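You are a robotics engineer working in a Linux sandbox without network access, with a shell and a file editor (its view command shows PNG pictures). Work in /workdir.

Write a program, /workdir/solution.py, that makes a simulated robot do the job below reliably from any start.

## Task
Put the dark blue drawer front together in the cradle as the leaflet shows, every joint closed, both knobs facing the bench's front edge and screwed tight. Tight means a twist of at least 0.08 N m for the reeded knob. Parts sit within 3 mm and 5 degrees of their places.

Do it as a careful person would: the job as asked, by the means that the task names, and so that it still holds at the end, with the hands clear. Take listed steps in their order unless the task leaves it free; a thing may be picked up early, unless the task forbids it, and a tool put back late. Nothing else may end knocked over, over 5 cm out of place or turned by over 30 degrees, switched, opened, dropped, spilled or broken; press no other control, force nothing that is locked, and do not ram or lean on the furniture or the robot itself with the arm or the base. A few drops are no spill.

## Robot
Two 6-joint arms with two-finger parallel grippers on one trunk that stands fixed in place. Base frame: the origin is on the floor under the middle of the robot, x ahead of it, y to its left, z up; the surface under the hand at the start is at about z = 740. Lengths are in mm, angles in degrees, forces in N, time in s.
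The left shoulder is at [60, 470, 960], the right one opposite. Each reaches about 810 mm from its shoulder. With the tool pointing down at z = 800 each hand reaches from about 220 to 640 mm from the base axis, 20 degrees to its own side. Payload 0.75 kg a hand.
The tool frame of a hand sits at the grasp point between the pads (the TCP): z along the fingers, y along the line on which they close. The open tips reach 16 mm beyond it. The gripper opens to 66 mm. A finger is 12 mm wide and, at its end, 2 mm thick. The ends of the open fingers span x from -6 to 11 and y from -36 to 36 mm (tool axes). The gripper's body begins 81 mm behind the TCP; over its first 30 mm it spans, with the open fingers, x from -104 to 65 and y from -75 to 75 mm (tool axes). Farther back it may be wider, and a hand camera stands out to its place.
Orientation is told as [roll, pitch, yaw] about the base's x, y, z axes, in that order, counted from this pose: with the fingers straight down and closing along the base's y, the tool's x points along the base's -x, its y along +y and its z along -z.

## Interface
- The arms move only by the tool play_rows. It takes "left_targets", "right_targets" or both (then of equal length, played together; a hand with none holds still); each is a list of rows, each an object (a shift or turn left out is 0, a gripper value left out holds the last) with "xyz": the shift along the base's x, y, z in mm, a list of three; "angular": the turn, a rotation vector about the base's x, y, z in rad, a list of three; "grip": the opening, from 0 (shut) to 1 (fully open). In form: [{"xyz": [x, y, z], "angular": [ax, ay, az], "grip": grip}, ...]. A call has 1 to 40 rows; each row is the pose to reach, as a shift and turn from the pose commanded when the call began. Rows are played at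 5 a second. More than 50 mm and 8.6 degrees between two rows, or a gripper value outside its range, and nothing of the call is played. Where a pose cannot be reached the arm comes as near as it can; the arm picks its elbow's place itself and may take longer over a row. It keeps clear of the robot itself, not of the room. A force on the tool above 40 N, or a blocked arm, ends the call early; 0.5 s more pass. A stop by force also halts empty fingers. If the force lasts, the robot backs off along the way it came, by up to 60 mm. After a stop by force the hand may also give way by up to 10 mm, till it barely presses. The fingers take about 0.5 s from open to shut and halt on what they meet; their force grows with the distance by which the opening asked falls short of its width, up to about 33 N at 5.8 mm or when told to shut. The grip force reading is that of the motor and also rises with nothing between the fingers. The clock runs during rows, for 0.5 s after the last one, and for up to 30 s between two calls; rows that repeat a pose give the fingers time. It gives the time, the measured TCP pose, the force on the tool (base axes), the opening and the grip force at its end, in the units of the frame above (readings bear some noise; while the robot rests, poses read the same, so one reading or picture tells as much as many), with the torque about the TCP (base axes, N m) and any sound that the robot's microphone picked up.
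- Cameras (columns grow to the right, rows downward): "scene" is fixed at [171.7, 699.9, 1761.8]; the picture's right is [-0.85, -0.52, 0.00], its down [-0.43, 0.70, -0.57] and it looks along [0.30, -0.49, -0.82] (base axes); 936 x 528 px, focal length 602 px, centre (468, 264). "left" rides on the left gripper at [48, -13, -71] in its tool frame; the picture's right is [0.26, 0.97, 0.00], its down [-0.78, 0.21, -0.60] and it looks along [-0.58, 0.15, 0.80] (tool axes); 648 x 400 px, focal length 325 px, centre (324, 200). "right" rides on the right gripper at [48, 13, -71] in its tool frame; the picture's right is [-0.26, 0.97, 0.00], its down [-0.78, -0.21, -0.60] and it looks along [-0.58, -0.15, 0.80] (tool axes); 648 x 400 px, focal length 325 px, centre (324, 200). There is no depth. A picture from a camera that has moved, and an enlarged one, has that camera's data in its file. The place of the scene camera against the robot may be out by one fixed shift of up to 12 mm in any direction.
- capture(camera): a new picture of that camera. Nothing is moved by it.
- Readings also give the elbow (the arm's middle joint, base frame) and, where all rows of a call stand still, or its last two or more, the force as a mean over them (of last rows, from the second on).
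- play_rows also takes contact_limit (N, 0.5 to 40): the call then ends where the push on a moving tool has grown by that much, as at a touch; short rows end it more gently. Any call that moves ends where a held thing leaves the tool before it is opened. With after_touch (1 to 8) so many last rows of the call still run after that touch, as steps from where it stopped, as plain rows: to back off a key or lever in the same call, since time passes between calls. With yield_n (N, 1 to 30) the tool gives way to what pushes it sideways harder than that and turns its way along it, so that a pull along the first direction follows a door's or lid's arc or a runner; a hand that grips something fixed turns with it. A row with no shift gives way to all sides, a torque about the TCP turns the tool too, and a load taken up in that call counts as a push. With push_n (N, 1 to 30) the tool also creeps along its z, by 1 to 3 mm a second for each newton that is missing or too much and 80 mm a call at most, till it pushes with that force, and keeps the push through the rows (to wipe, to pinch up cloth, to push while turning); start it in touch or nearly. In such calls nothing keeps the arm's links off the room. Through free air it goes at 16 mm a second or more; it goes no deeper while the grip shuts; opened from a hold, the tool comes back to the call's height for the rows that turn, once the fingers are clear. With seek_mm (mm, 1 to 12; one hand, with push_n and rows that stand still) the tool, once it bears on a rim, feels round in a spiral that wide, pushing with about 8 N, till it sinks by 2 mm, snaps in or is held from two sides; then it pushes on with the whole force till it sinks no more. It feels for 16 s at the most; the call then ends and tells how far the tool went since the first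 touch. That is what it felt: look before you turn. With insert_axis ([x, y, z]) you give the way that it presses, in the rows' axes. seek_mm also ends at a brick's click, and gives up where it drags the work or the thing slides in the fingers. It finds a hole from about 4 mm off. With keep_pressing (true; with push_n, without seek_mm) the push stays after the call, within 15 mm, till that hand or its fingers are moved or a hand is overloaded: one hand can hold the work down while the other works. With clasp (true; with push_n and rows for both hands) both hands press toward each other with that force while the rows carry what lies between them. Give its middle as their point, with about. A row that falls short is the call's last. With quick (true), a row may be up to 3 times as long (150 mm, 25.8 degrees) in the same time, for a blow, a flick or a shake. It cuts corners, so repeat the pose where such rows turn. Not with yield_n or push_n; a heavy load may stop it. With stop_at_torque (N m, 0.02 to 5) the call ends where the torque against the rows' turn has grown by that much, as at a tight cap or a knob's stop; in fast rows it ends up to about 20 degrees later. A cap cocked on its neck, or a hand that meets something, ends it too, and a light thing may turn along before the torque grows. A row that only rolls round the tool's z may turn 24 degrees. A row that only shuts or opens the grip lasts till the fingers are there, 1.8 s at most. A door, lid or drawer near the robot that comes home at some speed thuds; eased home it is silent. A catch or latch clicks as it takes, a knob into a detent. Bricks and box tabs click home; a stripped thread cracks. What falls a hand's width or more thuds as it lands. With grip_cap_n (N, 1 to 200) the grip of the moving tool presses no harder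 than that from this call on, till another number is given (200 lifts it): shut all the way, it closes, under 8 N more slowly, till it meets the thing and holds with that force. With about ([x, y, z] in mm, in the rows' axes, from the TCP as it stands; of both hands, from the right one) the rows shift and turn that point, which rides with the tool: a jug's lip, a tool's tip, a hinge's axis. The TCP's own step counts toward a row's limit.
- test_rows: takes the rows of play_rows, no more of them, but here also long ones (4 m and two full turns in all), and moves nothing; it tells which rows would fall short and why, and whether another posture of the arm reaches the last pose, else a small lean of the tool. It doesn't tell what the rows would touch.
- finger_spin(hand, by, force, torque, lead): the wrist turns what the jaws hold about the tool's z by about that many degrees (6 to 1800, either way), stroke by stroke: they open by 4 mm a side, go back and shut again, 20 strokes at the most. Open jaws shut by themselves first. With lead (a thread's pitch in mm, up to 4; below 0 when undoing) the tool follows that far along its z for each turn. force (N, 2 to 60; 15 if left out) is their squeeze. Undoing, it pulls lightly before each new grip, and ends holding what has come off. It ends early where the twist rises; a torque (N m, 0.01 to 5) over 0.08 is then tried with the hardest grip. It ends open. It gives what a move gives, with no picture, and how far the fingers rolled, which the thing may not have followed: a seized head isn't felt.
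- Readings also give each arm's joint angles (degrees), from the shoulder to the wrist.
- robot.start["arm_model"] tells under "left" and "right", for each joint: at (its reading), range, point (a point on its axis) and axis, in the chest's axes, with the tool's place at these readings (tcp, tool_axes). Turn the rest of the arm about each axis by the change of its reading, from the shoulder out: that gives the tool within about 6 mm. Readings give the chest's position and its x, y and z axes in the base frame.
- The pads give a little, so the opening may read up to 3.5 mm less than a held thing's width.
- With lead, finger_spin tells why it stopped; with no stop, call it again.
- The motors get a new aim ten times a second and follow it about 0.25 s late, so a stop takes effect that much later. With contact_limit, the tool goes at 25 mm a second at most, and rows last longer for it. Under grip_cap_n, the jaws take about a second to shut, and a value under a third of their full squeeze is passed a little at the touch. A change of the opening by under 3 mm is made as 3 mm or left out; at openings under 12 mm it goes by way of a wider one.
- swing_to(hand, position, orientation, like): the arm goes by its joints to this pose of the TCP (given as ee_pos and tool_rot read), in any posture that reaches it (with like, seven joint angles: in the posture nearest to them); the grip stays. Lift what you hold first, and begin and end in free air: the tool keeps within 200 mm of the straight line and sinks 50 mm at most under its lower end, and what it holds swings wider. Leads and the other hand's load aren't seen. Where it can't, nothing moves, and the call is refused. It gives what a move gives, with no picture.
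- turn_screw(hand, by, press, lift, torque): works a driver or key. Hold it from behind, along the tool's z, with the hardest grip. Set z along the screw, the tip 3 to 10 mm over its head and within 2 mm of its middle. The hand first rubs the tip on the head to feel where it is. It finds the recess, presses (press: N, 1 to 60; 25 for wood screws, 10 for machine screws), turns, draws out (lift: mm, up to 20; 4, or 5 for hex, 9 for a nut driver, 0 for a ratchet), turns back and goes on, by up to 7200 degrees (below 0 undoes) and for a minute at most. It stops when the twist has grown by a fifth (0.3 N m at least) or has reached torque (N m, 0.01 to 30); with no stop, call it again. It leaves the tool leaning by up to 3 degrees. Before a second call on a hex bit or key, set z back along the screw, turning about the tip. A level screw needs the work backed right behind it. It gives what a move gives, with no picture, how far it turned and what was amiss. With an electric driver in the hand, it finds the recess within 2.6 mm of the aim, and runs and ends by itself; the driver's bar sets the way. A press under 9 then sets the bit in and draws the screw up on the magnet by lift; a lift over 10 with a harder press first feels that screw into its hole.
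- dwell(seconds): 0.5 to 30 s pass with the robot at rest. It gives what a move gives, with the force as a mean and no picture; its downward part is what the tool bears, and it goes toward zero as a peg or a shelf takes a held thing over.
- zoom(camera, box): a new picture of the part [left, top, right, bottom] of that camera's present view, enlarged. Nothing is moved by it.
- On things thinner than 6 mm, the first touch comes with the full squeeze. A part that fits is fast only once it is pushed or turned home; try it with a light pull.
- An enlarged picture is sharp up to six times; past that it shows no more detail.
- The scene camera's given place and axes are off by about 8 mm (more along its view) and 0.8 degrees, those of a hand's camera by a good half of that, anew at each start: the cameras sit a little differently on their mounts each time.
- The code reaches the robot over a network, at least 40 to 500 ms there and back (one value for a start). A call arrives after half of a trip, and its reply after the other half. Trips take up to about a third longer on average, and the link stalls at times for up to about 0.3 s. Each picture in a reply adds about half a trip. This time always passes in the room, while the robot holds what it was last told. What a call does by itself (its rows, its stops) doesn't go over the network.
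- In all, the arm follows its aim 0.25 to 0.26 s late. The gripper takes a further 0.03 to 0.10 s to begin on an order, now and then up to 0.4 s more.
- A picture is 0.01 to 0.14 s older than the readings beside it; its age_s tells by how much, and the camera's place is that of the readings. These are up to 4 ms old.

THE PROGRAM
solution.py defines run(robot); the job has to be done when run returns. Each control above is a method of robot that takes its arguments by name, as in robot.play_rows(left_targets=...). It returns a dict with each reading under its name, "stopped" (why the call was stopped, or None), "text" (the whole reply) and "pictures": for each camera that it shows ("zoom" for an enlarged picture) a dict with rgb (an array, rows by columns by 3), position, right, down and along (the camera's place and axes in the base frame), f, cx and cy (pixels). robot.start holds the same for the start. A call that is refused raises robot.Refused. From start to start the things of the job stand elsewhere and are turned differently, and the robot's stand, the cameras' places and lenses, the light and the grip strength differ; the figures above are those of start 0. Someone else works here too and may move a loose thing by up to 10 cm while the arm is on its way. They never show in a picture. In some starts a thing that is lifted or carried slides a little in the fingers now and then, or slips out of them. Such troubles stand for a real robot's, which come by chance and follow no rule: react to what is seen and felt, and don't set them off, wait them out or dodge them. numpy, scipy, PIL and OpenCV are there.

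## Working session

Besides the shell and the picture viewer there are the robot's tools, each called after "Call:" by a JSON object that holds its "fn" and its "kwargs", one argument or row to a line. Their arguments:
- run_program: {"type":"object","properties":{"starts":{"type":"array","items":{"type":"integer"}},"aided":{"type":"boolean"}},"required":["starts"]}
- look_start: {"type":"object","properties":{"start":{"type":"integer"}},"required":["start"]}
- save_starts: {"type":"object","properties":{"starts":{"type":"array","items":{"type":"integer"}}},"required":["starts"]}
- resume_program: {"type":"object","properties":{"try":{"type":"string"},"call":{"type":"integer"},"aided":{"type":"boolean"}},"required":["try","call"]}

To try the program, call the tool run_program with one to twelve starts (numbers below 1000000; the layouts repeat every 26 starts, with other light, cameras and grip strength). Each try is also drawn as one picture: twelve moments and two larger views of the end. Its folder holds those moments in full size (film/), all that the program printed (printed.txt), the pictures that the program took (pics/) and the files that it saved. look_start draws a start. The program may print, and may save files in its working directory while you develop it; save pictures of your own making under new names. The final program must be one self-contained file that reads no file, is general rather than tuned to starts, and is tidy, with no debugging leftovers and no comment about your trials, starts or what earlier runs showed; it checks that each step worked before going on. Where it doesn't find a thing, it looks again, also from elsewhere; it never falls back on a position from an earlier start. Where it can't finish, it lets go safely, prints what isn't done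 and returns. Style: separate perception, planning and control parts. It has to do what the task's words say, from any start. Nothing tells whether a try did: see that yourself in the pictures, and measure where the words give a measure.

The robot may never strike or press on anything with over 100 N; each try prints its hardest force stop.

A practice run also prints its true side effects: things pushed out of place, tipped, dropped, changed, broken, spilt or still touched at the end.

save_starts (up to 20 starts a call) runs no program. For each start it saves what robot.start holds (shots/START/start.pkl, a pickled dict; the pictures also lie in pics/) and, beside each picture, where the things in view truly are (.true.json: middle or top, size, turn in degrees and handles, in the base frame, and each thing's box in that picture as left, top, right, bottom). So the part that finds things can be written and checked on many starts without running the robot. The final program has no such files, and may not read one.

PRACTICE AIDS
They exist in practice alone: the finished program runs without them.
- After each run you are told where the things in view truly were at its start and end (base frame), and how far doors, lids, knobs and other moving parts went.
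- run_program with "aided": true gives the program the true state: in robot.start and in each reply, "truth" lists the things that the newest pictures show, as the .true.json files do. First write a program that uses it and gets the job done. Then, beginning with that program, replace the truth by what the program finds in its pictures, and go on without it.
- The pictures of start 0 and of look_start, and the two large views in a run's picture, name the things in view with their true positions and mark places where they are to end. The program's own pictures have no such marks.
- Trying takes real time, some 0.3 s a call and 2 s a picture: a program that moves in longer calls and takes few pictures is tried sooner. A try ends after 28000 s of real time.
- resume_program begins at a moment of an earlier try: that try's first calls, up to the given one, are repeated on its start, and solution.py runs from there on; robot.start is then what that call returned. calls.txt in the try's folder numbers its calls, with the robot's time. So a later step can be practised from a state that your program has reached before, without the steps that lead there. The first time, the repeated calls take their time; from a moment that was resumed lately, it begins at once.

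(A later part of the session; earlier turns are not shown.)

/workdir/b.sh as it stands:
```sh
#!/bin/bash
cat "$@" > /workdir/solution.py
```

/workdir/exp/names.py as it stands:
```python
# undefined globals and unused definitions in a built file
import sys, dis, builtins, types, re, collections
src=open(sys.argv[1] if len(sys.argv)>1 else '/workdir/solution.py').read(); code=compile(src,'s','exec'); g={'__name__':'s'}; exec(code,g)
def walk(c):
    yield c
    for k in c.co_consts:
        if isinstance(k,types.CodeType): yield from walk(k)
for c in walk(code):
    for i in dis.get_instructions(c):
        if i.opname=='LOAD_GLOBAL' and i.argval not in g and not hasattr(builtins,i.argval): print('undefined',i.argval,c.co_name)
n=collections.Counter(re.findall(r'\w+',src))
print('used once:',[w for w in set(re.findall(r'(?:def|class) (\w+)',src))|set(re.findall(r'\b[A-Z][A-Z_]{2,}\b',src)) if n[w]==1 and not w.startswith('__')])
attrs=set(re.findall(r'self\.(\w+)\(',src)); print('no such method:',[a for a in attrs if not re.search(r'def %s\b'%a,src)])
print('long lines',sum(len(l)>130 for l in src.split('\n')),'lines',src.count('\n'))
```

```bash
cd /workdir && cat dev/i_hands.py dev/y_debug.py dev/z_run.py
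```

```text
# ======================================================================================
# Control: moving and looking
# ======================================================================================


class Setback(Exception):
    """Something didn't go as planned."""


class Lost(Setback):
    """A part isn't where it was taken to be."""

    def __init__(self, thing):
        super().__init__(f"the {thing.family} isn't where it should be")
        self.thing = thing


def joint_path(start, waypoints, stride):
    """Joint angles for rows that pass some waypoints, with about `stride` mm between them."""
    path = []
    for end in waypoints:
        count = int(np.linalg.norm((end - start) * Workspace.LEVERS) / stride) + 1
        path += [start + (end - start) * k / count for k in range(1, count + 1)] + [end]
        start = end
    return path


class Hands:
    """Moves the arms through the scene and keeps the scene up to date."""

    def __init__(self, robot):
        self.robot, self.arms, self.scene = robot, Arms(robot), Scene(robot.start)
        self.lenses = {camera: Picture(raw) for camera, raw in robot.start["pictures"].items()}
        self.leaflet = self.bare = self.steadying = None
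        self.room = Room(np.mean([tool_reading(robot.start, hand)[1, 3] for hand in SIDE]))
        self.sync()

    def sync(self):
        self.scene.read(self.arms.q, self.arms.opening)
        for hand, drive in self.arms.drives.items():
            drive.load = self.scene.load(hand)

    def arm(self, hand):
        """The arm as it truly stands."""
        scene, thing = self.scene, self.scene.held(hand)
        tool, values = scene.tools[hand], scene.belief.values
        cargo = (thing.kind, values[thing.name]) if thing else ()
        return Arm(hand, tool.q + tool.slack(values, tool.torques), values[hand][10:], scene.opening[hand], *cargo)

    def space(self):
        things = {thing: self.scene.pose(thing) for thing in self.scene.things if not thing.holder}
        for thing in self.scene.loose():
            sunk = BENCH_Z - apply(things[thing], thing.kind.shape.points)[:, 2].min()
            things[thing] = shifted(things[thing], max(sunk, 0) * EZ)
        return Workspace(things, [self.arm(hand) for hand in SIDE], self.room)

    def grips(self, hand):
        """Whether the fingers' opening bears out that the hand holds something."""
        thing = self.scene.held(hand)
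        return bool(thing) and self.scene.opening[hand] > max(thing.grasp.width - 5, 1.2)

    # Moves

    def follow(self, paths, opening=None, **options):
        """Plays paths of joint readings. A stop is a setback, unless the arm only falls a little short of the end."""
        stopped = self.arms.follow(paths, dict.fromkeys(paths, opening), **options)
        self.sync()
        for hand in paths:
            if self.scene.held(hand) and not self.grips(hand):
                raise Lost(self.scene.held(hand))
        left = max(np.abs(path[-1] - self.arms.q[hand]).max() for hand, path in paths.items())
        if stopped and not (stopped == Arms.SHORT and left < 5 * DEG):
            raise Setback(f"the arm was stopped: {stopped}")

    def travel(self, goal, opening=None):
        """Takes an arm through free air to a posture, with the other one out of its way."""
        if not goal:
            raise Setback("a pose is out of reach")
        hand = goal.hand
        busy = self.scene.held(other(hand)) or self.steadying == other(hand)
        for margin in [AT_WORK + 3] if busy else [IN_TRANSIT, AT_WORK]:
            arm, space = self.arm(hand), self.space()
            arm = arm.holding(max(arm.opening, opening or 0), arm.kind, arm.hold)
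            spare = np.minimum(space.with_arms().clearance(arm.at(goal.q)), margin)
            route = (space.clearance(arm.at(goal.q)) >= spare).all() and space.route(arm, goal.q)
            if route:
                slack = arm.q - self.arms.q[hand]
                return self.follow({hand: [q - slack for q in joint_path(arm.q, route, 38 if arm.kind else 50)]}, opening)
            if margin is IN_TRANSIT:
                self.park(other(hand))
        raise Setback(f"there is no way for the {hand} arm")

    def park(self, hand):
        arm = self.arm(hand)
        goal = arm.reaching(pose(TOOL_DOWN, (300, shoulder(hand)[1], 1030)))
        if np.abs(goal.q - arm.q).max() < 3 * DEG:
            return
        route = self.space().route(arm, goal.q)
        if not route:
            raise Setback(f"the {hand} arm can't get clear")
        self.follow({hand: [q - arm.q + self.arms.q[hand] for q in joint_path(arm.q, route, 50)]})

    def line(self, hand, tools, stride):
        """Joint readings along straight lines through some tool poses."""
        path, start = [], self.scene.tool(hand)
        for end in tools:
            distance, angle = gap(start, end)
            count = int(max(distance, 200 * angle) / stride) + 1
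            path += [self.scene.readings_for(hand, blend(start, end, k / count)) for k in range(1, count + 1)]
            start = end
        if any(q is None for q in path):
            raise Setback(f"the {hand} arm can't reach")
        return path

    def glide(self, hand, *tools, stride=12, **options):
        self.follow({hand: self.line(hand, tools, stride)}, **options)

    def settle(self, hand, tool, points, tolerance, way=np.zeros(3), tries=5):
        """Brings the tool to a pose, till some points (in tool axes) are within the tolerance; along `way`, thrice that."""
        for attempt in range(tries):
            misses = apply(self.scene.tool(hand), points) - apply(tool, points)
            miss = np.linalg.norm(misses - np.outer(misses @ way, way) * 2 / 3, axis=1).max()
            if miss < tolerance * (1 + 0.2 * attempt):
                return
            self.glide(hand, tool)

    def press(self, hand, tool, force, stride=6):
        """Goes toward a pose in touch with something, and presses there with a force."""
        path = self.line(hand, [tool], stride)
        lead = self.arms.drives[hand].lead(path[-1], force, tool[:3, 3])
        self.follow({hand: path + [path[-1] + lead]}, free=False)

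    def ease(self, hand):
        """Takes the push off the arm where it stands."""
        self.arms.drives[hand].q = self.arms.q[hand]
        self.follow({hand: [self.arms.q[hand]]}, free=False)

    def grip(self, hand, opening):
        """Opens or shuts the fingers. A stop by force halts them, so they are then told once more."""
        for _ in range(2):
            if not self.arms.play({hand: [self.arms.drives[hand].aim] * 2}, {hand: opening}, grip_cap_n=HARDEST_GRIP):
                break
        self.sync()

    # Looks

    def view(self, camera, focus=None, lasting=False):
        """A new view; it is enlarged to the points in focus if they are small in it."""
        if focus is not None:
            lens = self.lenses[camera]
            pixels, depth = lens.pixels(self.scene.belief.pose(self.scene.camera(camera)), focus)
            size = lens.size * max((np.ptp(pixels, axis=0) + 90 * lens.f / abs(depth.mean())) / lens.size).clip(0.2, 1)
            corner = np.clip((pixels.min(0) + pixels.max(0) - size) / 2, 0, lens.size - size)
            if size[0] < 0.75 * lens.size[0]:
                raw = self.robot.zoom(camera=camera, box=np.r_[corner, corner + size].astype(int).tolist())
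                return self.scene.view(camera, raw["pictures"]["zoom"], True, lasting)
        return self.scene.view(camera, self.robot.capture(camera=camera)["pictures"][camera], False, lasting)

    def expect(self, views, thing):
        """Takes in some views, which must show a thing about where it is taken to be."""
        before = self.scene.pose(thing)
        if self.scene.track(views, [thing]):
            raise Lost(thing)
        if gap(before, self.scene.pose(thing))[1] > (65 if thing.holder or thing.placed else 25) * DEG:
            raise Setback(f"the {thing.family} is turned otherwise than it seemed to be")

    def hidden_share(self, arm, eye, points):
        """The share of some points that a camera on this arm, in another posture, wouldn't see."""
        scene = self.scene
        tools = {**scene.tools, arm.hand: ToolFrame(arm.hand, arm.hand + " play",
                                                    arm.q - self.arm(arm.hand).q + self.arms.q[arm.hand], 0)}
        placed = [(scene.belief.pose(frame), shape) for frame, shape in scene.bodies() + scene.robot_bodies(tools)]
        depth = first_hits(eye, points - eye, placed)[0]
        camera = arm.tool @ scene.belief.values[arm.hand + " camera"]
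        lens = self.lenses[arm.hand]
        pixels, ahead = lens.pixels(camera, points)
        return np.mean((depth < 1 - 6 / np.linalg.norm(points - eye, axis=1)) | ~lens.shows(pixels, 10) | (ahead < 0))

    def viewpoint(self, hand, points, avoid=(), **wishes):
        space = self.space()
        return viewpoint(space.with_arms(*space.arms, *avoid), self.arm(hand), self.scene.belief.values[hand + " camera"],
                         points, lambda arm, eye: self.hidden_share(arm, eye, points), **wishes)

    def lookout(self, hand, x, y, turn):
        """The arm over a spot of its half of the bench, or as near to that as it comes from its own side."""
        axes = rot_z(turn * SIDE[hand]) @ rot_y(12 * DEG) @ TOOL_DOWN
        tools = (pose(axes, (x, self.room.middle - SIDE[hand] * (y + more), 1030)) for more in range(0, 150, 25))
        return next(filter(None, map(self.arm(hand).reaching, tools)), None)

    def survey(self):
        """Looks over the whole bench with all three cameras, till everything is found."""
        scene, views = self.scene, []
        for attempt, stops in enumerate((((330, 470), (330, 300), (330, 150)), ((280, 220), (400, 400)),
                                         ((420, 170), (280, 520)))):
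            for x, y in stops:
                goals = {hand: goal for hand in SIDE if (goal := self.lookout(hand, x, y, 0.3 * attempt))}
                if scene.things:
                    for goal in goals.values():
                        self.travel(goal, None if scene.held(goal.hand) else FULL_OPENING)
                else:
                    self.follow({hand: joint_path(self.arms.q[hand], [goal.q], 50) for hand, goal in goals.items()})
                views += [self.view(camera, lasting=True) for camera in ["scene"] * (y != 300) + list(SIDE)]
            tied = scene.survey(views)
            if not scene.missing():
                break
            if len(tied) < len(views) / 2:
                scene.start_over()
        for view, thing in itertools.product(tied, scene.loose("rail") + scene.loose("upright")):
            if not thing.identified:
                scene.read_grooves(view, thing)
        bench = scene.bench_map(tied)
        self.bare = bench.bare(apply(scene.pose(t), t.kind.probes) for t in scene.loose() if t.kind is not PANEL)
        scene.forget_views()
        if scene.missing():
            raise Setback("not found: " + ", ".join(scene.missing()))
        if self.leaflet is None:
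            self.leaflet = bench.leaflet()
            used = np.vstack([apply(scene.pose(thing), thing.kind.probes) for thing in scene.things])
            self.room = Room(scene.pose(scene.cradle)[1, 3], self.leaflet, used)

    def is_bare(self, points):
        """Whether the bench under some points was seen to be empty."""
        cells = BenchMap.cells(points)
        return bool((cells >= 0).all() and (cells < self.bare.shape).all() and self.bare[cells[:, 0], cells[:, 1]].all()
                    and points[:, 0].min() > BENCH_FRONT + 5)

    def identify(self):
        """Looks at the narrow faces of rails and uprights till it is known which is which and where the grooves are."""
        scene, tried = self.scene, []
        while unseen := scene.identify():
            def order(face):
                return tried.count(face), (scene.pose(face[0])[:3, :3] @ scene.narrow_face(*face)[0]) @ (1, 0, -2)

            thing, side = face = min(unseen, key=order)
            if tried.count(face) > 1:
                raise Setback(f"the groove of the {thing.family} can't be made out")
            tried.append(face)
            T, (normal, points) = scene.pose(thing), scene.narrow_face(thing, side)
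            normal, points = T[:3, :3] @ normal, apply(T, points[::16, 3:12:2].reshape(-1, 3))
            hands = sorted((hand for hand in SIDE if not scene.held(hand)), key=lambda hand: SIDE[hand] * T[1, 3])
            goals = (self.viewpoint(hand, points, facing=unit(normal + 0.5 * EZ),
                                    suits=lambda way: abs(way @ T[:3, 0]) < 1.45 * way @ normal) for hand in hands)
            goal = next(filter(None, goals), None)
            if goal:
                self.travel(goal, FULL_OPENING)
                view = self.view(goal.hand)
                self.expect([view], thing)
                for part in scene.loose("rail") + scene.loose("upright"):
                    if not part.identified:
                        scene.read_grooves(view, part)


# ---- development only ----
import glob, io, pickle, re, sys, time
np.set_printoptions(precision=1, suppress=True, linewidth=220)
G = globals()
def _registry():
    R = {}
    for k, v in G.items():
        if isinstance(v, type) and v.__module__ == G["__name__"]: R["c:" + k] = v
        elif isinstance(v, Kind): R["k:" + k] = v; R["s:" + k] = v.shape
        elif isinstance(v, Shape): R["h:" + k] = v
    for k, v in FINGERS.items(): R[f"f:{k}"] = v
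    R["robot"] = G.get("ROBOT_NOW", R)
    return R
def dumps(obj):
    ids = {id(v): k for k, v in _registry().items()}
    f = io.BytesIO(); p = pickle.Pickler(f); p.persistent_id = lambda o: ids.get(id(o)); p.dump(obj); return f.getvalue()
def loads(b):
    R = _registry(); u = pickle.Unpickler(io.BytesIO(b)); u.persistent_load = R.__getitem__; return u.load()
class Counting:
    def __init__(self, robot):
        self._r, self.start, self.Refused, self.n, self.last = robot, robot.start, robot.Refused, 0, robot.start; self.time = robot.start['time']
    def __getattr__(self, name):
        def call(**kw):
            self.n += 1; self.last = r = getattr(self._r, name)(**kw); self.time = r.get('time', self.time)
            if "truth" in r:
                tt = r["truth"]; TRUTH["raw"] = tt
                if name in ("capture", "zoom"): TRUTH["now"] = (TRUTH.get("now", []) if TRUTH.get("n") == self.n - 1 else []) + [x for x in tt if "centre" in x]; TRUTH["n"] = self.n
            if r.get("stopped") or name in ("finger_spin",) or re.search("sound|hear|crack|click|thud|out of reach", r["text"]): say("  !", name, r.get("stopped"), "|", " ".join(l for l in r["text"].split("\n") if "out of reach" in l or not re.match(r"(left|right|time|chest)", l))[:420])
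            return r
        return call
def say(*a):
    r = G.get("ROBOT_NOW")
    if not r: return print(*a)
    with open("log.txt", "a") as f: print("[%d %.0f]" % (r.n, r.time), *a, file=f)
def overlay(rgb, E, gam=0.7):
    im = np.ascontiguousarray((255 * (rgb / 255.) ** gam).astype(np.uint8))
    for e in E:
        t = e.misfit(np.zeros_like(e.pixels), np.full(len(e.pixels), 1.5))[1] if hasattr(e, "offsets") else np.ones(len(e.pixels))
        for u, n, tt, f in zip(e.pixels, e.normal, t, e.firm):
            c = ((0, 255, 0) if f else (0, 220, 255)) if tt > 0.2 else (255, 0, 0)
            tn = np.array([n[1], -n[0]]) * 2
            cv2.line(im, tuple((16 * (u - tn)).astype(int).tolist()), tuple((16 * (u + tn)).astype(int).tolist()), c, 1, cv2.LINE_AA, 4)
    return im
def wrap(cls, name):
    def deco(f):
        old = getattr(cls, name); setattr(cls, name, lambda *a, **k: f(old, *a, **k))
    return deco
@wrap(Scene, "view")
def _(old, self, camera, raw, *a, **k):
    v = old(self, camera, raw, *a, **k); v.picture.rgb = raw["rgb"]; v.picture.info = {k: x for k, x in raw.items() if k != "rgb"}
    v.picture.call = G["ROBOT_NOW"].n if "ROBOT_NOW" in G else 0
    return v
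def draw(scene, views):
    ims = []
    for v in views:
        f = Fit(scene.belief, [v.with_bodies(scene.bodies())], [t.frame for t in scene.things]); f._sample()
        for e in f.edges: e.search(4, 9)
        im = overlay(v.picture.rgb, f.edges); ims.append(cv2.resize(im, None, fx=400 / im.shape[0], fy=400 / im.shape[0], interpolation=cv2.INTER_AREA))
    return np.hstack(ims)
def stash(tag, scene, views, extra=None):
    keep = [(v.picture.rgb, v.picture.channels) for v in views]
    for v in views: v.picture.rgb = v.picture.channels = None
    open(f"{tag}.pkl", "wb").write(dumps((scene, views, extra)))
    for v, k in zip(views, keep): v.picture.rgb, v.picture.channels = k
def describe(scene):
    return " ".join("%s%s" % (t.kind.name[:2] + t.name.split()[1], scene.pose(t)[:3, 3].round().astype(int)) for t in scene.things)
SUP = []
@wrap(Scene, "fit")
def _(old, self, views, things, *a):
    f = old(self, views, things, *a); c = sum(f.counts.values(), np.zeros(2)); SUP.append("%d/%d" % tuple(c)); return f
TRUTH = {}
def errs(scene, watched):
    tr = TRUTH.get("now")
    if not tr: return ""
    def err(t):
        c = apply(scene.pose(t), (t.kind.probes.min(0) + t.kind.probes.max(0)) / 2)
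        m = min(tr, key=lambda x: np.linalg.norm(np.array(x["centre"]) - c)); return c - m["centre"]
    ref = [t for t in scene.things if t.placed and t.kind is RAIL][:1]
    return "ERR " + " ".join(str(err(t) - (err(ref[0]) if ref and t is not ref[0] else 0)) for t in watched)
@wrap(Scene, "track")
def _(old, self, views, watched):
    if "ROBOT_NOW" not in G: return old(self, views, watched)
    n = G["ROBOT_NOW"].n; stash(f"look{n:04d}", self, views, watched); before = {t: self.pose(t) for t in self.things}; held = {t: self.belief.values[t.name] for t in watched}
    SUP.clear(); r = old(self, views, watched)
    cv2.imwrite(f"look{n:04d}.jpg", draw(self, views)[..., ::-1])
    gone = [t.name for t in before if t not in self.things]
    say("    look", " ".join("%s d%.1f/%.1f" % (t.name, gap(held[t], self.belief.values[t.name])[0], gap(held[t], self.belief.values[t.name])[1] / DEG) for t in watched), " ".join(SUP), "LOST" * bool(r), "GONE %s" % gone if gone else "", errs(self, watched))
    return r
@wrap(Scene, "survey")
def _(old, self, views):
    if "ROBOT_NOW" not in G: return old(self, views)
    n = G["ROBOT_NOW"].n; stash(f"survey{n:04d}", self, views); t0 = time.process_time()
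    r = old(self, views); say("survey tied", len(r), "of", len(views), describe(self), self.missing(), "%.0fs" % (time.process_time() - t0))
    return r
def checkpoint(job):
    r = G["ROBOT_NOW"]
    if "time" not in r.last: r.dwell(seconds=0.5)
    say("checkpoint"); open("state%04d_t%.2f.pkl" % (r.n, r.last["time"]), "wb").write(dumps(job))
def restore(robot):
    """The job as it was saved at the moment that this run resumes."""
    G["ROBOT_NOW"] = r = Counting(robot)
    if robot.start["time"] > 0:
        start = os.getcwd().split("start")[-1].split("_")[0]
        f = sorted(glob.glob("/workdir/runs/*start%s*/state*_t%.2f.pkl" % (start, robot.start["time"])))[-1]
        r.n = int(f.split("state")[-1][:4]); print("resumed", f)
        return r, loads(open(f, "rb").read())
    return r, None
def gd(g): return 'w%d at%s z%s x%s'%(g.width,g.tool[:3,3].round(),g.tool[:3,2].round(1),g.tool[:3,0].round(1))
@wrap(Fitter,"pick")
def _(old,self,thing,o):
    say("PICK",thing.name,o.arm.hand,gd(o.grasp),"cost %.1f"%o.cost,"q",(o.arm.q/DEG).round(),getattr(o,'slot',None) and o.slot.title); old(self,thing,o); say("  held",gd(self.grasp_of(thing)),"width",self.scene.opening[o.arm.hand])
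@wrap(Fitter,"pass_on")
def _(old,self,thing,o):
    say("PASS",thing.name,gd(o.grasp),"cost %.1f"%o.cost,o.pose[:3,3]); old(self,thing,o); say("  held",gd(self.grasp_of(thing)),"width",self.scene.opening[thing.holder])
@wrap(Fitter,"lay_down")
def _(old,self,thing,o):
    say("LAY",thing.name,o.pose[:3,3],"cost %.1f"%o.cost); old(self,thing,o)
@wrap(Fitter,"insert")
def _(old,self,slot,thing,o):
    say("INSERT",slot.title,thing.holder,"cost %.1f"%o.cost,"q",(o.arm.q/DEG).round()); return old(self,slot,thing,o)
@wrap(Fitter,"offsets")
def _(old,self,slot,thing,*a):
    r=old(self,slot,thing,*a); K=slot.socket(self.scene.pose); T=inverse(K)@self.scene.pose(thing); B=inverse(self.scene.pose(self.scene.cradle))@K
    say("    lift %.1f..%.1f aside %.1f"%(r[0].min(),r[0].max(),r[1].max()),(T[:3,3]-slot.offset[:3,3]),"rot",rotation_vector(T[:3,:3]@slot.offset[:3,:3].T)/DEG,"lean %.1f"%(np.arcsin(B[0,2])/DEG),"F",np.array(self.arms.reply[thing.holder+"_ft_force"]).round() if thing.holder else ""); return r
@wrap(Fitter,"step_in")
def _(old,self,slot,thing,entry,nudge):
    say("  STEP",slot.title,entry,nudge); return old(self,slot,thing,entry,nudge)
@wrap(Fitter,"push_home")
def _(old,self,slot,thing,force):
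    say("  PUSH",slot.title,force); return old(self,slot,thing,force)
@wrap(Fitter,"twist")
def _(old,self,hand,moves,sq):
    r=old(self,hand,moves,sq); say("  twist",[(o,round(a/DEG)) for o,a in moves],sq,"%.2f"%r,self.scene.opening[hand],self.arms.reply[hand+"_ee_pos"]); return r
@wrap(Fitter,"pull_tight")
def _(old,self,*a):
    r=old(self,*a); say("TIGHT",r); return r
@wrap(Fitter,"reseat")
def _(old,self,slot):
    say("RESEAT",slot.title); return old(self,slot)
@wrap(Fitter,"tighten")
def _(old,self,slot,rail):
    say("TIGHTEN",slot.title); return old(self,slot,rail)
@wrap(Fitter,"steady")
def _(old,self,o,rail,cams):
    say("STEADY",o.arm.hand,gd(o.grasp),"cost %.1f"%o.cost); old(self,o,rail,cams); S=self.scene; h=o.arm.hand
    say("  steady miss",(S.tool(h)-rail.nominal(S.pose(S.cradle))@o.grasp.tool)[:3,3],"F",self.arms.reply[h+"_ft_force"])
@wrap(Job,"inspect")
def _(old,self):
    r=old(self); c=self.scene.pose(self.scene.cradle)
    say("INSPECT",[s.title for s in r[0]],[s.title for s in r[1]],"%.1f"%r[2]," ".join(str((inverse(c)@self.scene.pose(s.thing))[:3,3]-s.nominal(np.eye(4))[:3,3]) for s in self.slots if s.thing))
    say("  TRUE",sorted({(x["name"].split()[-1][:2],*map(int,x["centre"])) for x in TRUTH.get("now",[]) if x["name"]!="leaflet"})); return r
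@wrap(Job,"advance")
def _(old,self):
    if self.scene.things: checkpoint(self)
    return old(self)
@wrap(Job,"recover")
def _(old,self,trouble):
    import traceback
    say("SETBACK",repr(trouble)[:110],[f.name for f in traceback.extract_tb(trouble.__traceback__) if f.name not in ("<lambda>","_")][2:]); return old(self,trouble)
@wrap(Fitter,"centre_on")
def _(old,self,hand,slot):
    r=old(self,hand,slot); S=self.scene; say("  knob lift %.1f at"%r,apply(inverse(slot.nominal(S.pose(S.cradle))),S.pose(slot.thing)[:3,3]),"true",sorted({(x["name"].split()[-1][:2],*map(int,x["centre"])) for x in TRUTH.get("now",[]) if x["name"].split()[-1] in ("panel","knob","rail")}),"F other",self.arms.reply[other(hand)+"_ft_force"]); return r
@wrap(Hands,"settle")
def _(old,self,hand,tool,points,tol,*a,**k):
    ms=[]; g=self.glide
    def gl(h,t): ms.append((self.scene.tool(hand)-tool)[:3,3]); g(h,t)
    self.glide=gl
    try: old(self,hand,tool,points,tol,*a,**k)
    finally: del self.glide
    if len(ms)>2: say("    settle",*ms,(self.scene.tool(hand)-tool)[:3,3],"F",np.array(self.arms.reply[hand+"_ft_force"]).round())
def upgrade(job):
    """Brings a job that was saved by older code up to date."""
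    if not hasattr(job,"top"):
        new=assembly()
        for a,b in zip(sum(job.steps,[]),sum(new,[])): b.thing,b.fast=a.thing,getattr(a,"fast",bool(a.thing))
        job.steps=new; job.slots=[s for st in new[1:] for s in st]; job.top=new[-2][0]; job.faults=[]; job.moved=set(); job.steadying=None
        for t in job.scene.things:
            if t.grasp: t.grasp.planned=True
    for k,v in dict(failures=0,reseatings=0,straightenings=0,stale=False).items(): job.__dict__.setdefault(k,v)
    job.scene.__dict__.setdefault("fallen",set())
    job.room.__dict__.setdefault("margins",2)
    if not hasattr(job,"room"):
        job.room=Room(job.middle); job.leaflet=None
        if job.back is not None: job.room.back=job.back
    return job
def run(robot):
    import traceback
    robot,job=restore(robot)
    try:
        job=upgrade(job or Job(robot)); job.SETBACKS=7; job.PIECES_OF_WORK=36
        job.carry_out(); say("END",job.report()); print(job.report())
    except Exception:
        say("CRASH",traceback.format_exc()[-900:]); print(traceback.format_exc().strip().split("\n")[-1]); checkpoint(job)
```

```bash
cd /workdir && cat exp/off.py exp/s1.py exp/u1.py exp/reg2.py; ls exp; ./b.sh dev/[a-k]_*.py; python3 exp/names.py
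```

```text
import os,sys,pickle,json,time,glob
for f in sorted(glob.glob('/workdir/'+os.environ.get('DEV','dev')+'/[a-y]_*.py')): exec(compile(open(f).read(),f,'exec'))
np.set_printoptions(precision=2,suppress=True,linewidth=190)
def overlay_k(rgb,E,shift=None,k=1,gam=0.7):
    im=cv2.resize((255*(rgb/255.)**gam).astype(np.uint8),None,fx=k,fy=k,interpolation=cv2.INTER_CUBIC)
    for e in E:
        sh=np.zeros_like(e.pixels) if shift is None else shift
        if hasattr(e,'offsets'): w,t=e.misfit(sh,np.full(len(sh),1.5))
        else: t=np.ones(len(sh))
        for u,n,tt,f in zip(e.pixels+sh,e.normal,t,e.firm):
            c=((0,255,0) if f else (0,220,255)) if tt>0.2 else (255,0,0)
            a=((u+0.5)*k-0.5); tn=np.array([n[1],-n[0]])*2*k
            cv2.line(im,tuple((16*(a-tn)).astype(int).tolist()),tuple((16*(a+tn)).astype(int).tolist()),c,1,cv2.LINE_AA,4)
    return im
def sheet(ims,cols,path='/tmp/a.png'):
    h=max(i.shape[0] for i in ims); w=max(i.shape[1] for i in ims)
    W=np.zeros((h*((len(ims)+cols-1)//cols),w*cols,3),np.uint8)
    for k,i in enumerate(ims): W[k//cols*h:k//cols*h+i.shape[0],k%cols*w:k%cols*w+i.shape[1]]=i
    cv2.imwrite(path,W[...,::-1])
def truth(s):
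    th={}
    for f in glob.glob(f'/workdir/shots/{s%26}/pics/*.true.json'):
        for t in json.load(open(f))['things']: th[(t['name'],tuple(t['centre']))]=t
    return [t for t in th.values() if t['name']!='leaflet']
def compare(S,s):
    tr=truth(s); o=[]
    for t in S.things:
        T=S.pose(t); c=apply(T,(t.kind.probes.min(0)+t.kind.probes.max(0))/2)
        if t.family=='cradle': o.append('cradle %s %.1f'%(T[:2,3].round(1),np.degrees(np.arctan2(T[1,0],T[0,0])))); continue
        m=min(tr,key=lambda x:np.linalg.norm(x['centre']-c)); o.append('%s/%s%s'%(t.family[:2],m['name'].split()[-1][:2],(c-m['centre']).round(0).astype(int)))
    return ' '.join(o)
def readq(r): return {h:joint_angles(h,tool_reading(r,h)) for h in SIDE},{h:r[h+'_grip_width'] for h in SIDE}

def load(path):
    """scene, views, extra of a stashed look or survey"""
    S,V,X=loads(open(path,'rb').read()); S.__dict__.setdefault('fallen',set()); d=os.path.dirname(path)
    calls=[int(l.split()[0]) for l in open(d+'/calls.txt') if 'capture' in l or 'zoom' in l]
    files=dict(zip(calls[::-1],sorted(glob.glob(d+'/pics/*.png'),key=lambda f:int(os.path.basename(f).split('_')[0]))[::-1]))
    for v in V:
        f=[files[v.picture.call]]
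        rgb=cv2.imread(f[0])[...,::-1]; p=Picture(dict(v.picture.info,rgb=rgb),v.picture.balance); p.rgb=rgb; p.info=v.picture.info; p.call=v.picture.call; v.picture=p
    return S,V,X
import sys; sys.path.insert(0,'/workdir/exp')
from off import *
S,V,_=load(sys.argv[1]); s=int(sys.argv[1].split('start')[1].split('/')[0])
old=Scene._try
def tr(self,views,family,kind,T,sl):
    t0=time.time(); r=old(self,views,family,kind,T,sl)
    if sys.argv[2] in ('v',family): print('  try',len(views),family,sl,T[:3,3].round(),T[:3,0].round(1),'->',r[2][:3,3].round(),r[2][:3,0].round(2),r[2][2,:3].round(2),'%.2f'%r[0],'%.1fs'%(time.time()-t0))
    return r
if len(sys.argv)>2: Scene._try=tr
t0=time.time(); tied=S.survey(V); print(len(tied),len(V),'%.1fs'%(time.time()-t0),compare(S,s),S.missing())
f=S.fit(tied,S.things,False); print([(t.name,'%.2f/%d'%f.support(t.frame)) for t in S.things])
sheet([draw(S,[v]) for v in V],3)
exec(open('/workdir/exp/off.py').read())
J=loads(open(sys.argv[1],'rb').read()); S=J.scene; sp=J.space()
th=[t for t in S.loose() if t.family=='upright'][0]; print(S.pose(th), J.leaflet)
P=Planner(sp,th,J.next_slots()[0])
for h in ['left']:
  for g in P.grasps:
    tools=g.approach(P.start); arm=P.arms[h].holding(g.opening)
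    a=[arm.reaching(t,STRETCH) for t in tools]
    if all(a): print(gd(g),[P.space.with_thing(th,P.start).clearance(x)[:2] for x in a], (a[0].q/DEG).round())
    elif g.width>40 and g.tool[2,3]**2<100: 
        q=joint_angles(h,tools[0]); print(gd(g),'unreach',q is not None and (q/DEG).round())
"""first surveys of all runs: errors against the truth"""
import sys; sys.path.insert(0,'/workdir/exp')
from off import *
for d in sys.argv[1:]:
    fs=sorted(glob.glob(d+'/survey*.pkl'))
    if not fs: continue
    s=int(d.split('start')[1].split('/')[0])
    try: S,V,_=load(fs[0])
    except Exception as e: print(d,'cannot load',repr(e)[:60]); continue
    t0=time.time(); tied=S.survey(V); tr=truth(s); E=[]
    for t in S.things:
        T=S.pose(t); c=apply(T,(t.kind.probes.min(0)+t.kind.probes.max(0))/2)
        if t.family!='cradle': E.append(c-min(tr,key=lambda x:np.linalg.norm(x['centre']-c))['centre'])
    E=np.array(E); m=np.median(E,0); f=S.fit(tied,S.things,False)
    print(d,len(tied),'%.1fs'%(time.time()-t0),S.missing(),'shift',m.round(),'worst %.1f'%np.linalg.norm(E-m,axis=1).max(),' '.join('%s%.2f'%(t.family[0],f.support(t.frame)[0]) for t in S.things),flush=True)
an1.py
b1.py
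c1.py
c2.py
c3.py
common.py
d1.py
d2.py
d3.py
e1.py
e2.py
e3.py
ed.py
finger.pkl
fitfinger.py
fitshape.py
g1.py
hid.py
hid2.py
hull.py
k1.py
k2.py
k3.py
k5.py
k6.py
k7.py
k8.py
kp.py
kp2.py
kp3.py
l1.py
l2.py
l3.py
l4.py
l5.py
l6.py
names.py
off.py
p1.py
p2.py
p3.py
p4.py
p5.py
probe_reach.py
probe_stop.py
q1.py
q2.py
q3.py
r1.py
r2.py
reg2.py
runs
s1.py
s2.py
s3.py
shapefit.py
shapes0.py
t1.py
t2.py
t3.py
t4.py
t5.py
t6.py
u1.py
x1.py
x2.py
used once: ['BORDER_REPLICATE', 'OPENBLAS_NUM_THREADS', 'BORDER_CONSTANT']
no such method: []
long lines 2 lines 3162
```

```bash
cd /workdir && grep -nE "INSERT|SETBACK|TIGHT|INSPECT" runs/026_start32/log.txt | cut -c1-200 | tail -22
```

```text
193:[285 381] INSERT right panel right cost 0.4 q [ 66.  40.  59. -68.  55. 110.]
241:[359 467] INSERT top rail left cost 0.0 q [ 36.  28.  67.  10.  74. 123.]
284:[423 526] INSERT left knob left cost 0.1 q [  51.   19.  136. -133.   56.   13.]
323:[481 582] TIGHTEN left knob
415:[597 756] TIGHT False
437:[619 780] TIGHT True
442:[632 807] INSPECT [] ['top rail'] 2.1 [-0.8 -0.7 -0.5] [-0.7 -1.3  1.2] [-0.2 -0.4  0.1] [-1.1 -0.1 -0.2] [-1.4  0.8 -1. ] [-0.8 -1.  -1.4] [-2.1 -2.5  0.7] [-1.  -2.2 -1. ]
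450:[642 819] INSERT right knob right cost 1.3 q [ 72.  56.  56. -77.  68. -73.]
479:[685 873] TIGHTEN right knob
676:[973 1330] SETBACK Setback("the right knob doesn't get tight") ['tighten', 'screw']
681:[977 1336] INSPECT [] ['left panel', 'top rail', 'left knob', 'right knob'] 3.4 [-0.1  0.2  0.5] [ 0.7 -0.2  1.7] [-0.8 -0.6  1.3] [-1.2  0.   2. ] [ 3.2  2.5 -0.6] [ 1.7  0.1 -0.1] [-3.4 -0.6  0.
684:[978 1338] TIGHTEN right knob
885:[1294 1812] SETBACK Setback("the right knob doesn't get tight") ['tighten', 'screw']
890:[1298 1822] INSPECT ['bottom rail', 'top rail'] ['left stile', 'right stile', 'muntin', 'left panel', 'top rail', 'left knob', 'right knob'] 16.3 [-1.2  0.3  1.2] [-10.6   2.4   2.3] [-7.2  0.1  2
984:[1429 1924] SETBACK Setback("the top rail isn't home") ['reseat', 'fit', 'check_home']
1003:[1462 1973] INSPECT [] ['right knob'] 0.6 [-0.4 -0.3  1.2] [-1.3  2.1  2.6] [-0.3 -0.6  1.3] [-0.1  1.1  1.2] [ 1.3  2.3 -2.4] [ 2.5 -0.7 -0.5] [-0.6  0.6 -0.4] [-0.8  0.5 -2.3] [-0.8 -0.2 -0.5]
1006:[1463 1974] TIGHTEN right knob
1153:[1657 2263] TIGHT True
1156:[1670 2294] SETBACK Lost("the rail isn't where it should be") ['check_front', 'inspect', 'expect']
1159:[1675 2301] SETBACK Lost("the rail isn't where it should be") ['check_front', 'inspect', 'expect']
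1163:[1692 2335] SETBACK Lost("the rail isn't where it should be") ['take_stock', 'identify', 'expect']
1167:[1709 2371] SETBACK Lost("the rail isn't where it should be") ['take_stock', 'identify', 'expect']
```

```bash
cd /workdir && cat exp/r1.py; echo ------; cat exp/r2.py; echo -----; sed -n 446,500p runs/026_start32/log.txt | cut -c1-260
```

```text
import sys; sys.path.insert(0,'/workdir/exp')
from off import *
def allfound(fit):
    locate=fit._placed(); o={}
    for view,e in zip(fit.seen,fit.edges):
        shift,_,_=fit._linearise(view,e,locate)
        noise=np.hypot(0.4,e.blur*e.picture.f/e.depth)
        w,t=e.misfit(shift,np.hypot(0.7,2*noise))
        for b in np.unique(e.body):
            own=e.body==b; k=view.bodies[b][0].name
            o[k]=o.get(k,0)+np.array([(t[own&m]>0.2).sum() for m in (e.sure,e.firm&~e.sure,~e.firm)]+[(own&m).sum() for m in (e.sure,e.firm&~e.sure,~e.firm)])
    return o
for p in sys.argv[2:]:
    S,V,_=load(p); s=int(p.split('start')[1].split('/')[0])
    tied=S.survey(V); print(p,len(tied))
    for t in list(S.loose(sys.argv[1])):
        T0=S.pose(t); things,state=list(S.things),S.belief.state()
        S.remove(t); S._refit(tied)
        n=0
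        for kind,T,sl in S._candidates(S.bench_map(tied),t.family,False):
            if np.linalg.norm(T[:2,3]-T0[:2,3])>45: continue
            r=S._try(tied,t.family,kind,T,sl)
            th2,st2=list(S.things),S.belief.state()
            S._adopt(tied[0].camera,t.family,*r[1:]); new=S.things[-1]
            S.relax(0.5); f=S.fit(tied,S.things,False); o=allfound(f); f.accept()
            print('  ',t.name,'stand' if abs(r[2][2,0])<0.5 else 'flat ',r[2][:3,3].round(),'%.2f'%r[0],'own',o[new.name],'all',sum(o.values()),'sur %.0f'%f.surprise(), S.pose(new)[:3,3].round())
            S.things=th2; S.belief.restore(st2)
        S.things=things; S.belief.restore(state)
------
import sys; sys.path.insert(0,'/workdir/exp')
from off import *
for d in sys.argv[1:]:
    fs=sorted(glob.glob(d+'/survey*.pkl')); s=int(d.split('start')[1].split('/')[0])
    S,V,_=load(fs[0]); Scene._review=lambda *a:None; tied=S.survey(V)
    for t in S.loose('knob'): S.remove(t)
    b=S.bench_map(tied); tr=[t['centre'] for t in truth(s) if 'knob' in t['name']]
    print(d,' '.join('%s%.2f'%('*' if min(np.linalg.norm(T[:2,3]-c[:2]) for c in tr)<20 else '(%d,%d)'%tuple(T[:2,3]),sc) for sc,T in b.match(PATTERNS['knob'][0],8)),flush=True)
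    if len(sys.argv)==2: cv2.imwrite('/tmp/a.png',cv2.resize(((b.at(BENCH_Z+20)[...,:3]+1)*127).astype(np.uint8),None,fx=3,fy=3))
-----
[635 812]     look knob 70 d1.4/0.3 0/0 49/53 45/48   ERR [-4.  -2.  -0.9]
[637 814]     look knob 70 d0.4/0.5 0/0 51/55 51/54   ERR [-4.2 -1.6 -0.9]
[642 819]     look knob 70 d0.5/0.6 0/0 57/57   ERR [-5.1 -2.  -2.4]
[642 819]   held w30 at[-30.   1.  -2.] z[ 0.9 -0.2  0.3] x[ 0.3  0.5 -0.8] width 28.8
[642 819] INSERT right knob right cost 1.3 q [ 72.  56.  56. -77.  68. -73.]
[645 829]     look knob 70 d0.1/0.1 91/95 53/56   ERR [-0.1  0.7 -0.7]
[651 845]     look knob 70 d0.5/0.6 164/171 91/93   ERR [-1.   0.1 -0. ]
[651 845]     lift 24.7..25.0 aside 1.5 [-24.8   1.4   0.3] rot [ 0.1 -0.4  0.5] lean -0.3 F [-1. -5.  2.]
[654 846]     look knob 70 d0.1/0.1 160/165 86/91   ERR [-1.3  0.3 -0.1]
[654 846]     lift 16.1..16.2 aside 0.2 [-16.1  -0.2  -0.1] rot [ 0.1 -0.   0.4] lean -0.2 F [ -6. -17.   4.]
[654 846]   STEP right knob 12.0 [0. 0. 0.]
[655 848]     lift 8.8..8.9 aside 1.7 [-8.9  1.7 -0.1] rot [0.1 0.1 0.2] lean -0.2 F [ -8. -17.   5.]
[657 848]     look knob 70 d0.1/0.1 148/151 86/89   ERR [-0.4  0.1  0.9]
[657 848]     lift 10.4..10.9 aside 1.7 [-10.6   1.7  -0.3] rot [ 0.  -1.1  0.2] lean 1.1 F [ -8. -17.   5.]
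[662 852]     settle [ 4.9  1.5 -1. ] [ 1.2  0.8 -4.4] [-2.1 -0.4 -1.5] [-1.   0.8  2.9] [-0.   0.5  1.9] [ 0.5 -0.6 -1.2] F [-2. -4.  3.]
[664 852]     look knob 70 d0.4/0.3 127/165 82/86   ERR [-1.2 -0.1  0.4]
[664 852]     lift 14.0..14.3 aside 1.4 [-14.2  -0.6  -1.1] rot [-0.3  0.6  0.1] lean 0.8 F [-2. -4.  3.]
[668 856]     settle [ 1.3 -0.7 -0.8] [ 0.3 -0.  -1.4] [ 0.2 -0.5 -1.1] [-0.   1.  -0.6] [ 0.3 -0.  -0.6] F [ 8. 19. -8.]
[670 856]     look knob 70 d0.4/0.2 124/161 82/87   ERR [-1.6 -0.4 -0.2]
[670 856]     lift 15.2..15.4 aside 0.7 [-15.3   0.1  -0.6] rot [0.  0.4 0.1] lean 0.6 F [ 8. 19. -8.]
[670 856]   STEP right knob 12.0 [0. 0. 0.]
[671 858]     lift 9.6..9.7 aside 4.5 [-9.7  0.9  4.4] rot [ 0.1 -0.1  0.1] lean 0.6 F [ -7. -17.   4.]
[672 859]     lift 3.4..3.8 aside 4.5 [-3.6 -1.6  4.1] rot [-0.2 -0.8  0.3] lean 0.6 F [-8.  5.  2.]
[674 859]     look knob 70 d0.6/0.9 105/143 87/90   ERR [-0.2  0.5  0.1]
[674 859]     lift 4.9..5.6 aside 4.9 [-5.3 -1.9  4.3] rot [-0.7 -1.9 -0. ] lean 1.0 F [-8.  5.  2.]
[674 859]   PUSH right knob 5
[674 859]     lift 4.9..5.6 aside 4.9 [-5.3 -1.9  4.3] rot [-0.7 -1.9 -0. ] lean 1.0 F [-8.  5.  2.]
[675 861]     lift 6.0..6.1 aside 0.6 [-6.  -0.4  0.3] rot [-0.2 -0.2  0.1] lean 1.0 F [ -6. -14.   3.]
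[676 862]     lift -2.8..-2.4 aside 5.3 [ 2.6 -2.   4.8] rot [-0.4 -1.   0.1] lean 1.0 F [-14.  -3.   2.]
[678 862]     look knob 70 d3.0/7.4 148/157 62/99 95/99   ERR [-0.8  0.4  0.7]
[678 862]     lift 3.7..4.3 aside 2.4 [-4.  -1.7  1.4] rot [-0.6  1.   0.6] lean 6.4 F [-14.  -3.   2.]
[684 871]     look knob 70 d11.9/17.1 48/156 21/87 36/95 75/88   ERR [-1.9  0.2  0.9]
[685 873] checkpoint
[685 873] TIGHTEN right knob
[689 896] STEADY right w20 at[  0. 159. -14.] z[ 0.  -0.6  0.8] x[0.  0.8 0.6] cost 1.1
[692 902]     look rail 72 d12.7/7.0 76/109 3/82 57/59   ERR [ 1.9 -3.1  3.3]
[695 904]     look rail 72 d3.9/0.5 97/126 80/90 81/91   ERR [ 0.3 -1.8  1.7]
[703 914]   steady miss [ 0.2 -0.8 -0.2] F [-3.8, 0.9, 19.4]
[704 914]     look knob 70 d1.5/0.7 50/50 48/57 51/60   ERR [-0.2 -0.6 -1. ]
[707 916]     look knob 70 d0.6/0.1 55/55 45/58 45/58   ERR [ 0.1 -0.9 -0.9]
[709 918]     lift 7.9..9.3 aside 5.4 [-8.6 -0.1 -1.1] rot [-17.   -3.5   0.3] lean 2.7 F 
[709 918]   knob lift 8.6 at [-4.7 -0.9 -0.8] true [('kn', 449, 61, 846), ('kn', 453, 218, 846), ('pa', 466, 61, 846), ('pa', 466, 218, 846), ('ra', 472, 140, 920), ('ra', 473, 139, 774)] F other [-4.3, 1.3, 19.0]
[712 925]   twist [(39.0, 163), (0, 7)] 8 0.04 26.3 [444.3, 40.5, 860.7]
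[714 926]     look knob 70 d0.8/0.4 39/40 63/69 64/69   ERR [-1.1  0.4 -0.7]
[716 928]     lift 7.9..9.4 aside 5.8 [-8.7 -0.9 -0.8] rot [-17.2  -3.5  -0. ] lean 2.8 F 
[716 928]   knob lift 8.7 at [-5.1 -1.6 -0.5] true [('kn', 450, 59, 846), ('kn', 453, 218, 846), ('pa', 466, 218, 846), ('pa', 467, 59, 846), ('ra', 472, 139, 920), ('ra', 473, 139, 774)] F other [-2.1, 2.1, 19.3]
[719 935]   twist [(39.0, 163), (0, 7)] 8 0.04 26.8 [443.4, 40.4, 860.6]
[721 936]     look knob 70 d0.5/0.4 42/43 61/67 61/67   ERR [-0.6  0.3 -0.6]
[725 940]     settle [ 7.  -0.1  0.1] [ 1.1 -1.9 -0.6] [-0.5  1.5  0.2] [-0.6  1.1  0.8] [0.  0.2 0.7] F [-5.  9.  7.]
[725 940]     lift 7.4..9.0 aside 5.9 [-8.2 -1.  -0.8] rot [-17.3  -3.4  -0.3] lean 2.9 F 
[725 940]   knob lift 8.2 at [-4.6 -1.7 -0.5] true [('kn', 450, 59, 846), ('kn', 454, 218, 846), ('pa', 466, 218, 846), ('pa', 467, 59, 846), ('ra', 472, 139, 920), ('ra', 473, 139, 774)] F other [-1.4, 2.3, 20.8]
[728 947]   twist [(39.0, 163), (0, 7)] 8 0.03 26.6 [444.3, 41.6, 861.6]
[730 948]     look knob 70 d0.3/0.1 39/40 64/67   ERR [-1.2  0.3 -0.7]
[733 951]     settle [7.6 0.3 0. ] [ 0.9 -1.  -2.3] [-0.5  0.8 -1. ] [0.3 0.2 1. ] F [-4.  8.  7.]
[733 951]     lift 7.1..8.7 aside 5.9 [-7.9 -1.  -0.8] rot [-17.4  -3.4  -0.3] lean 2.9 F 
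```

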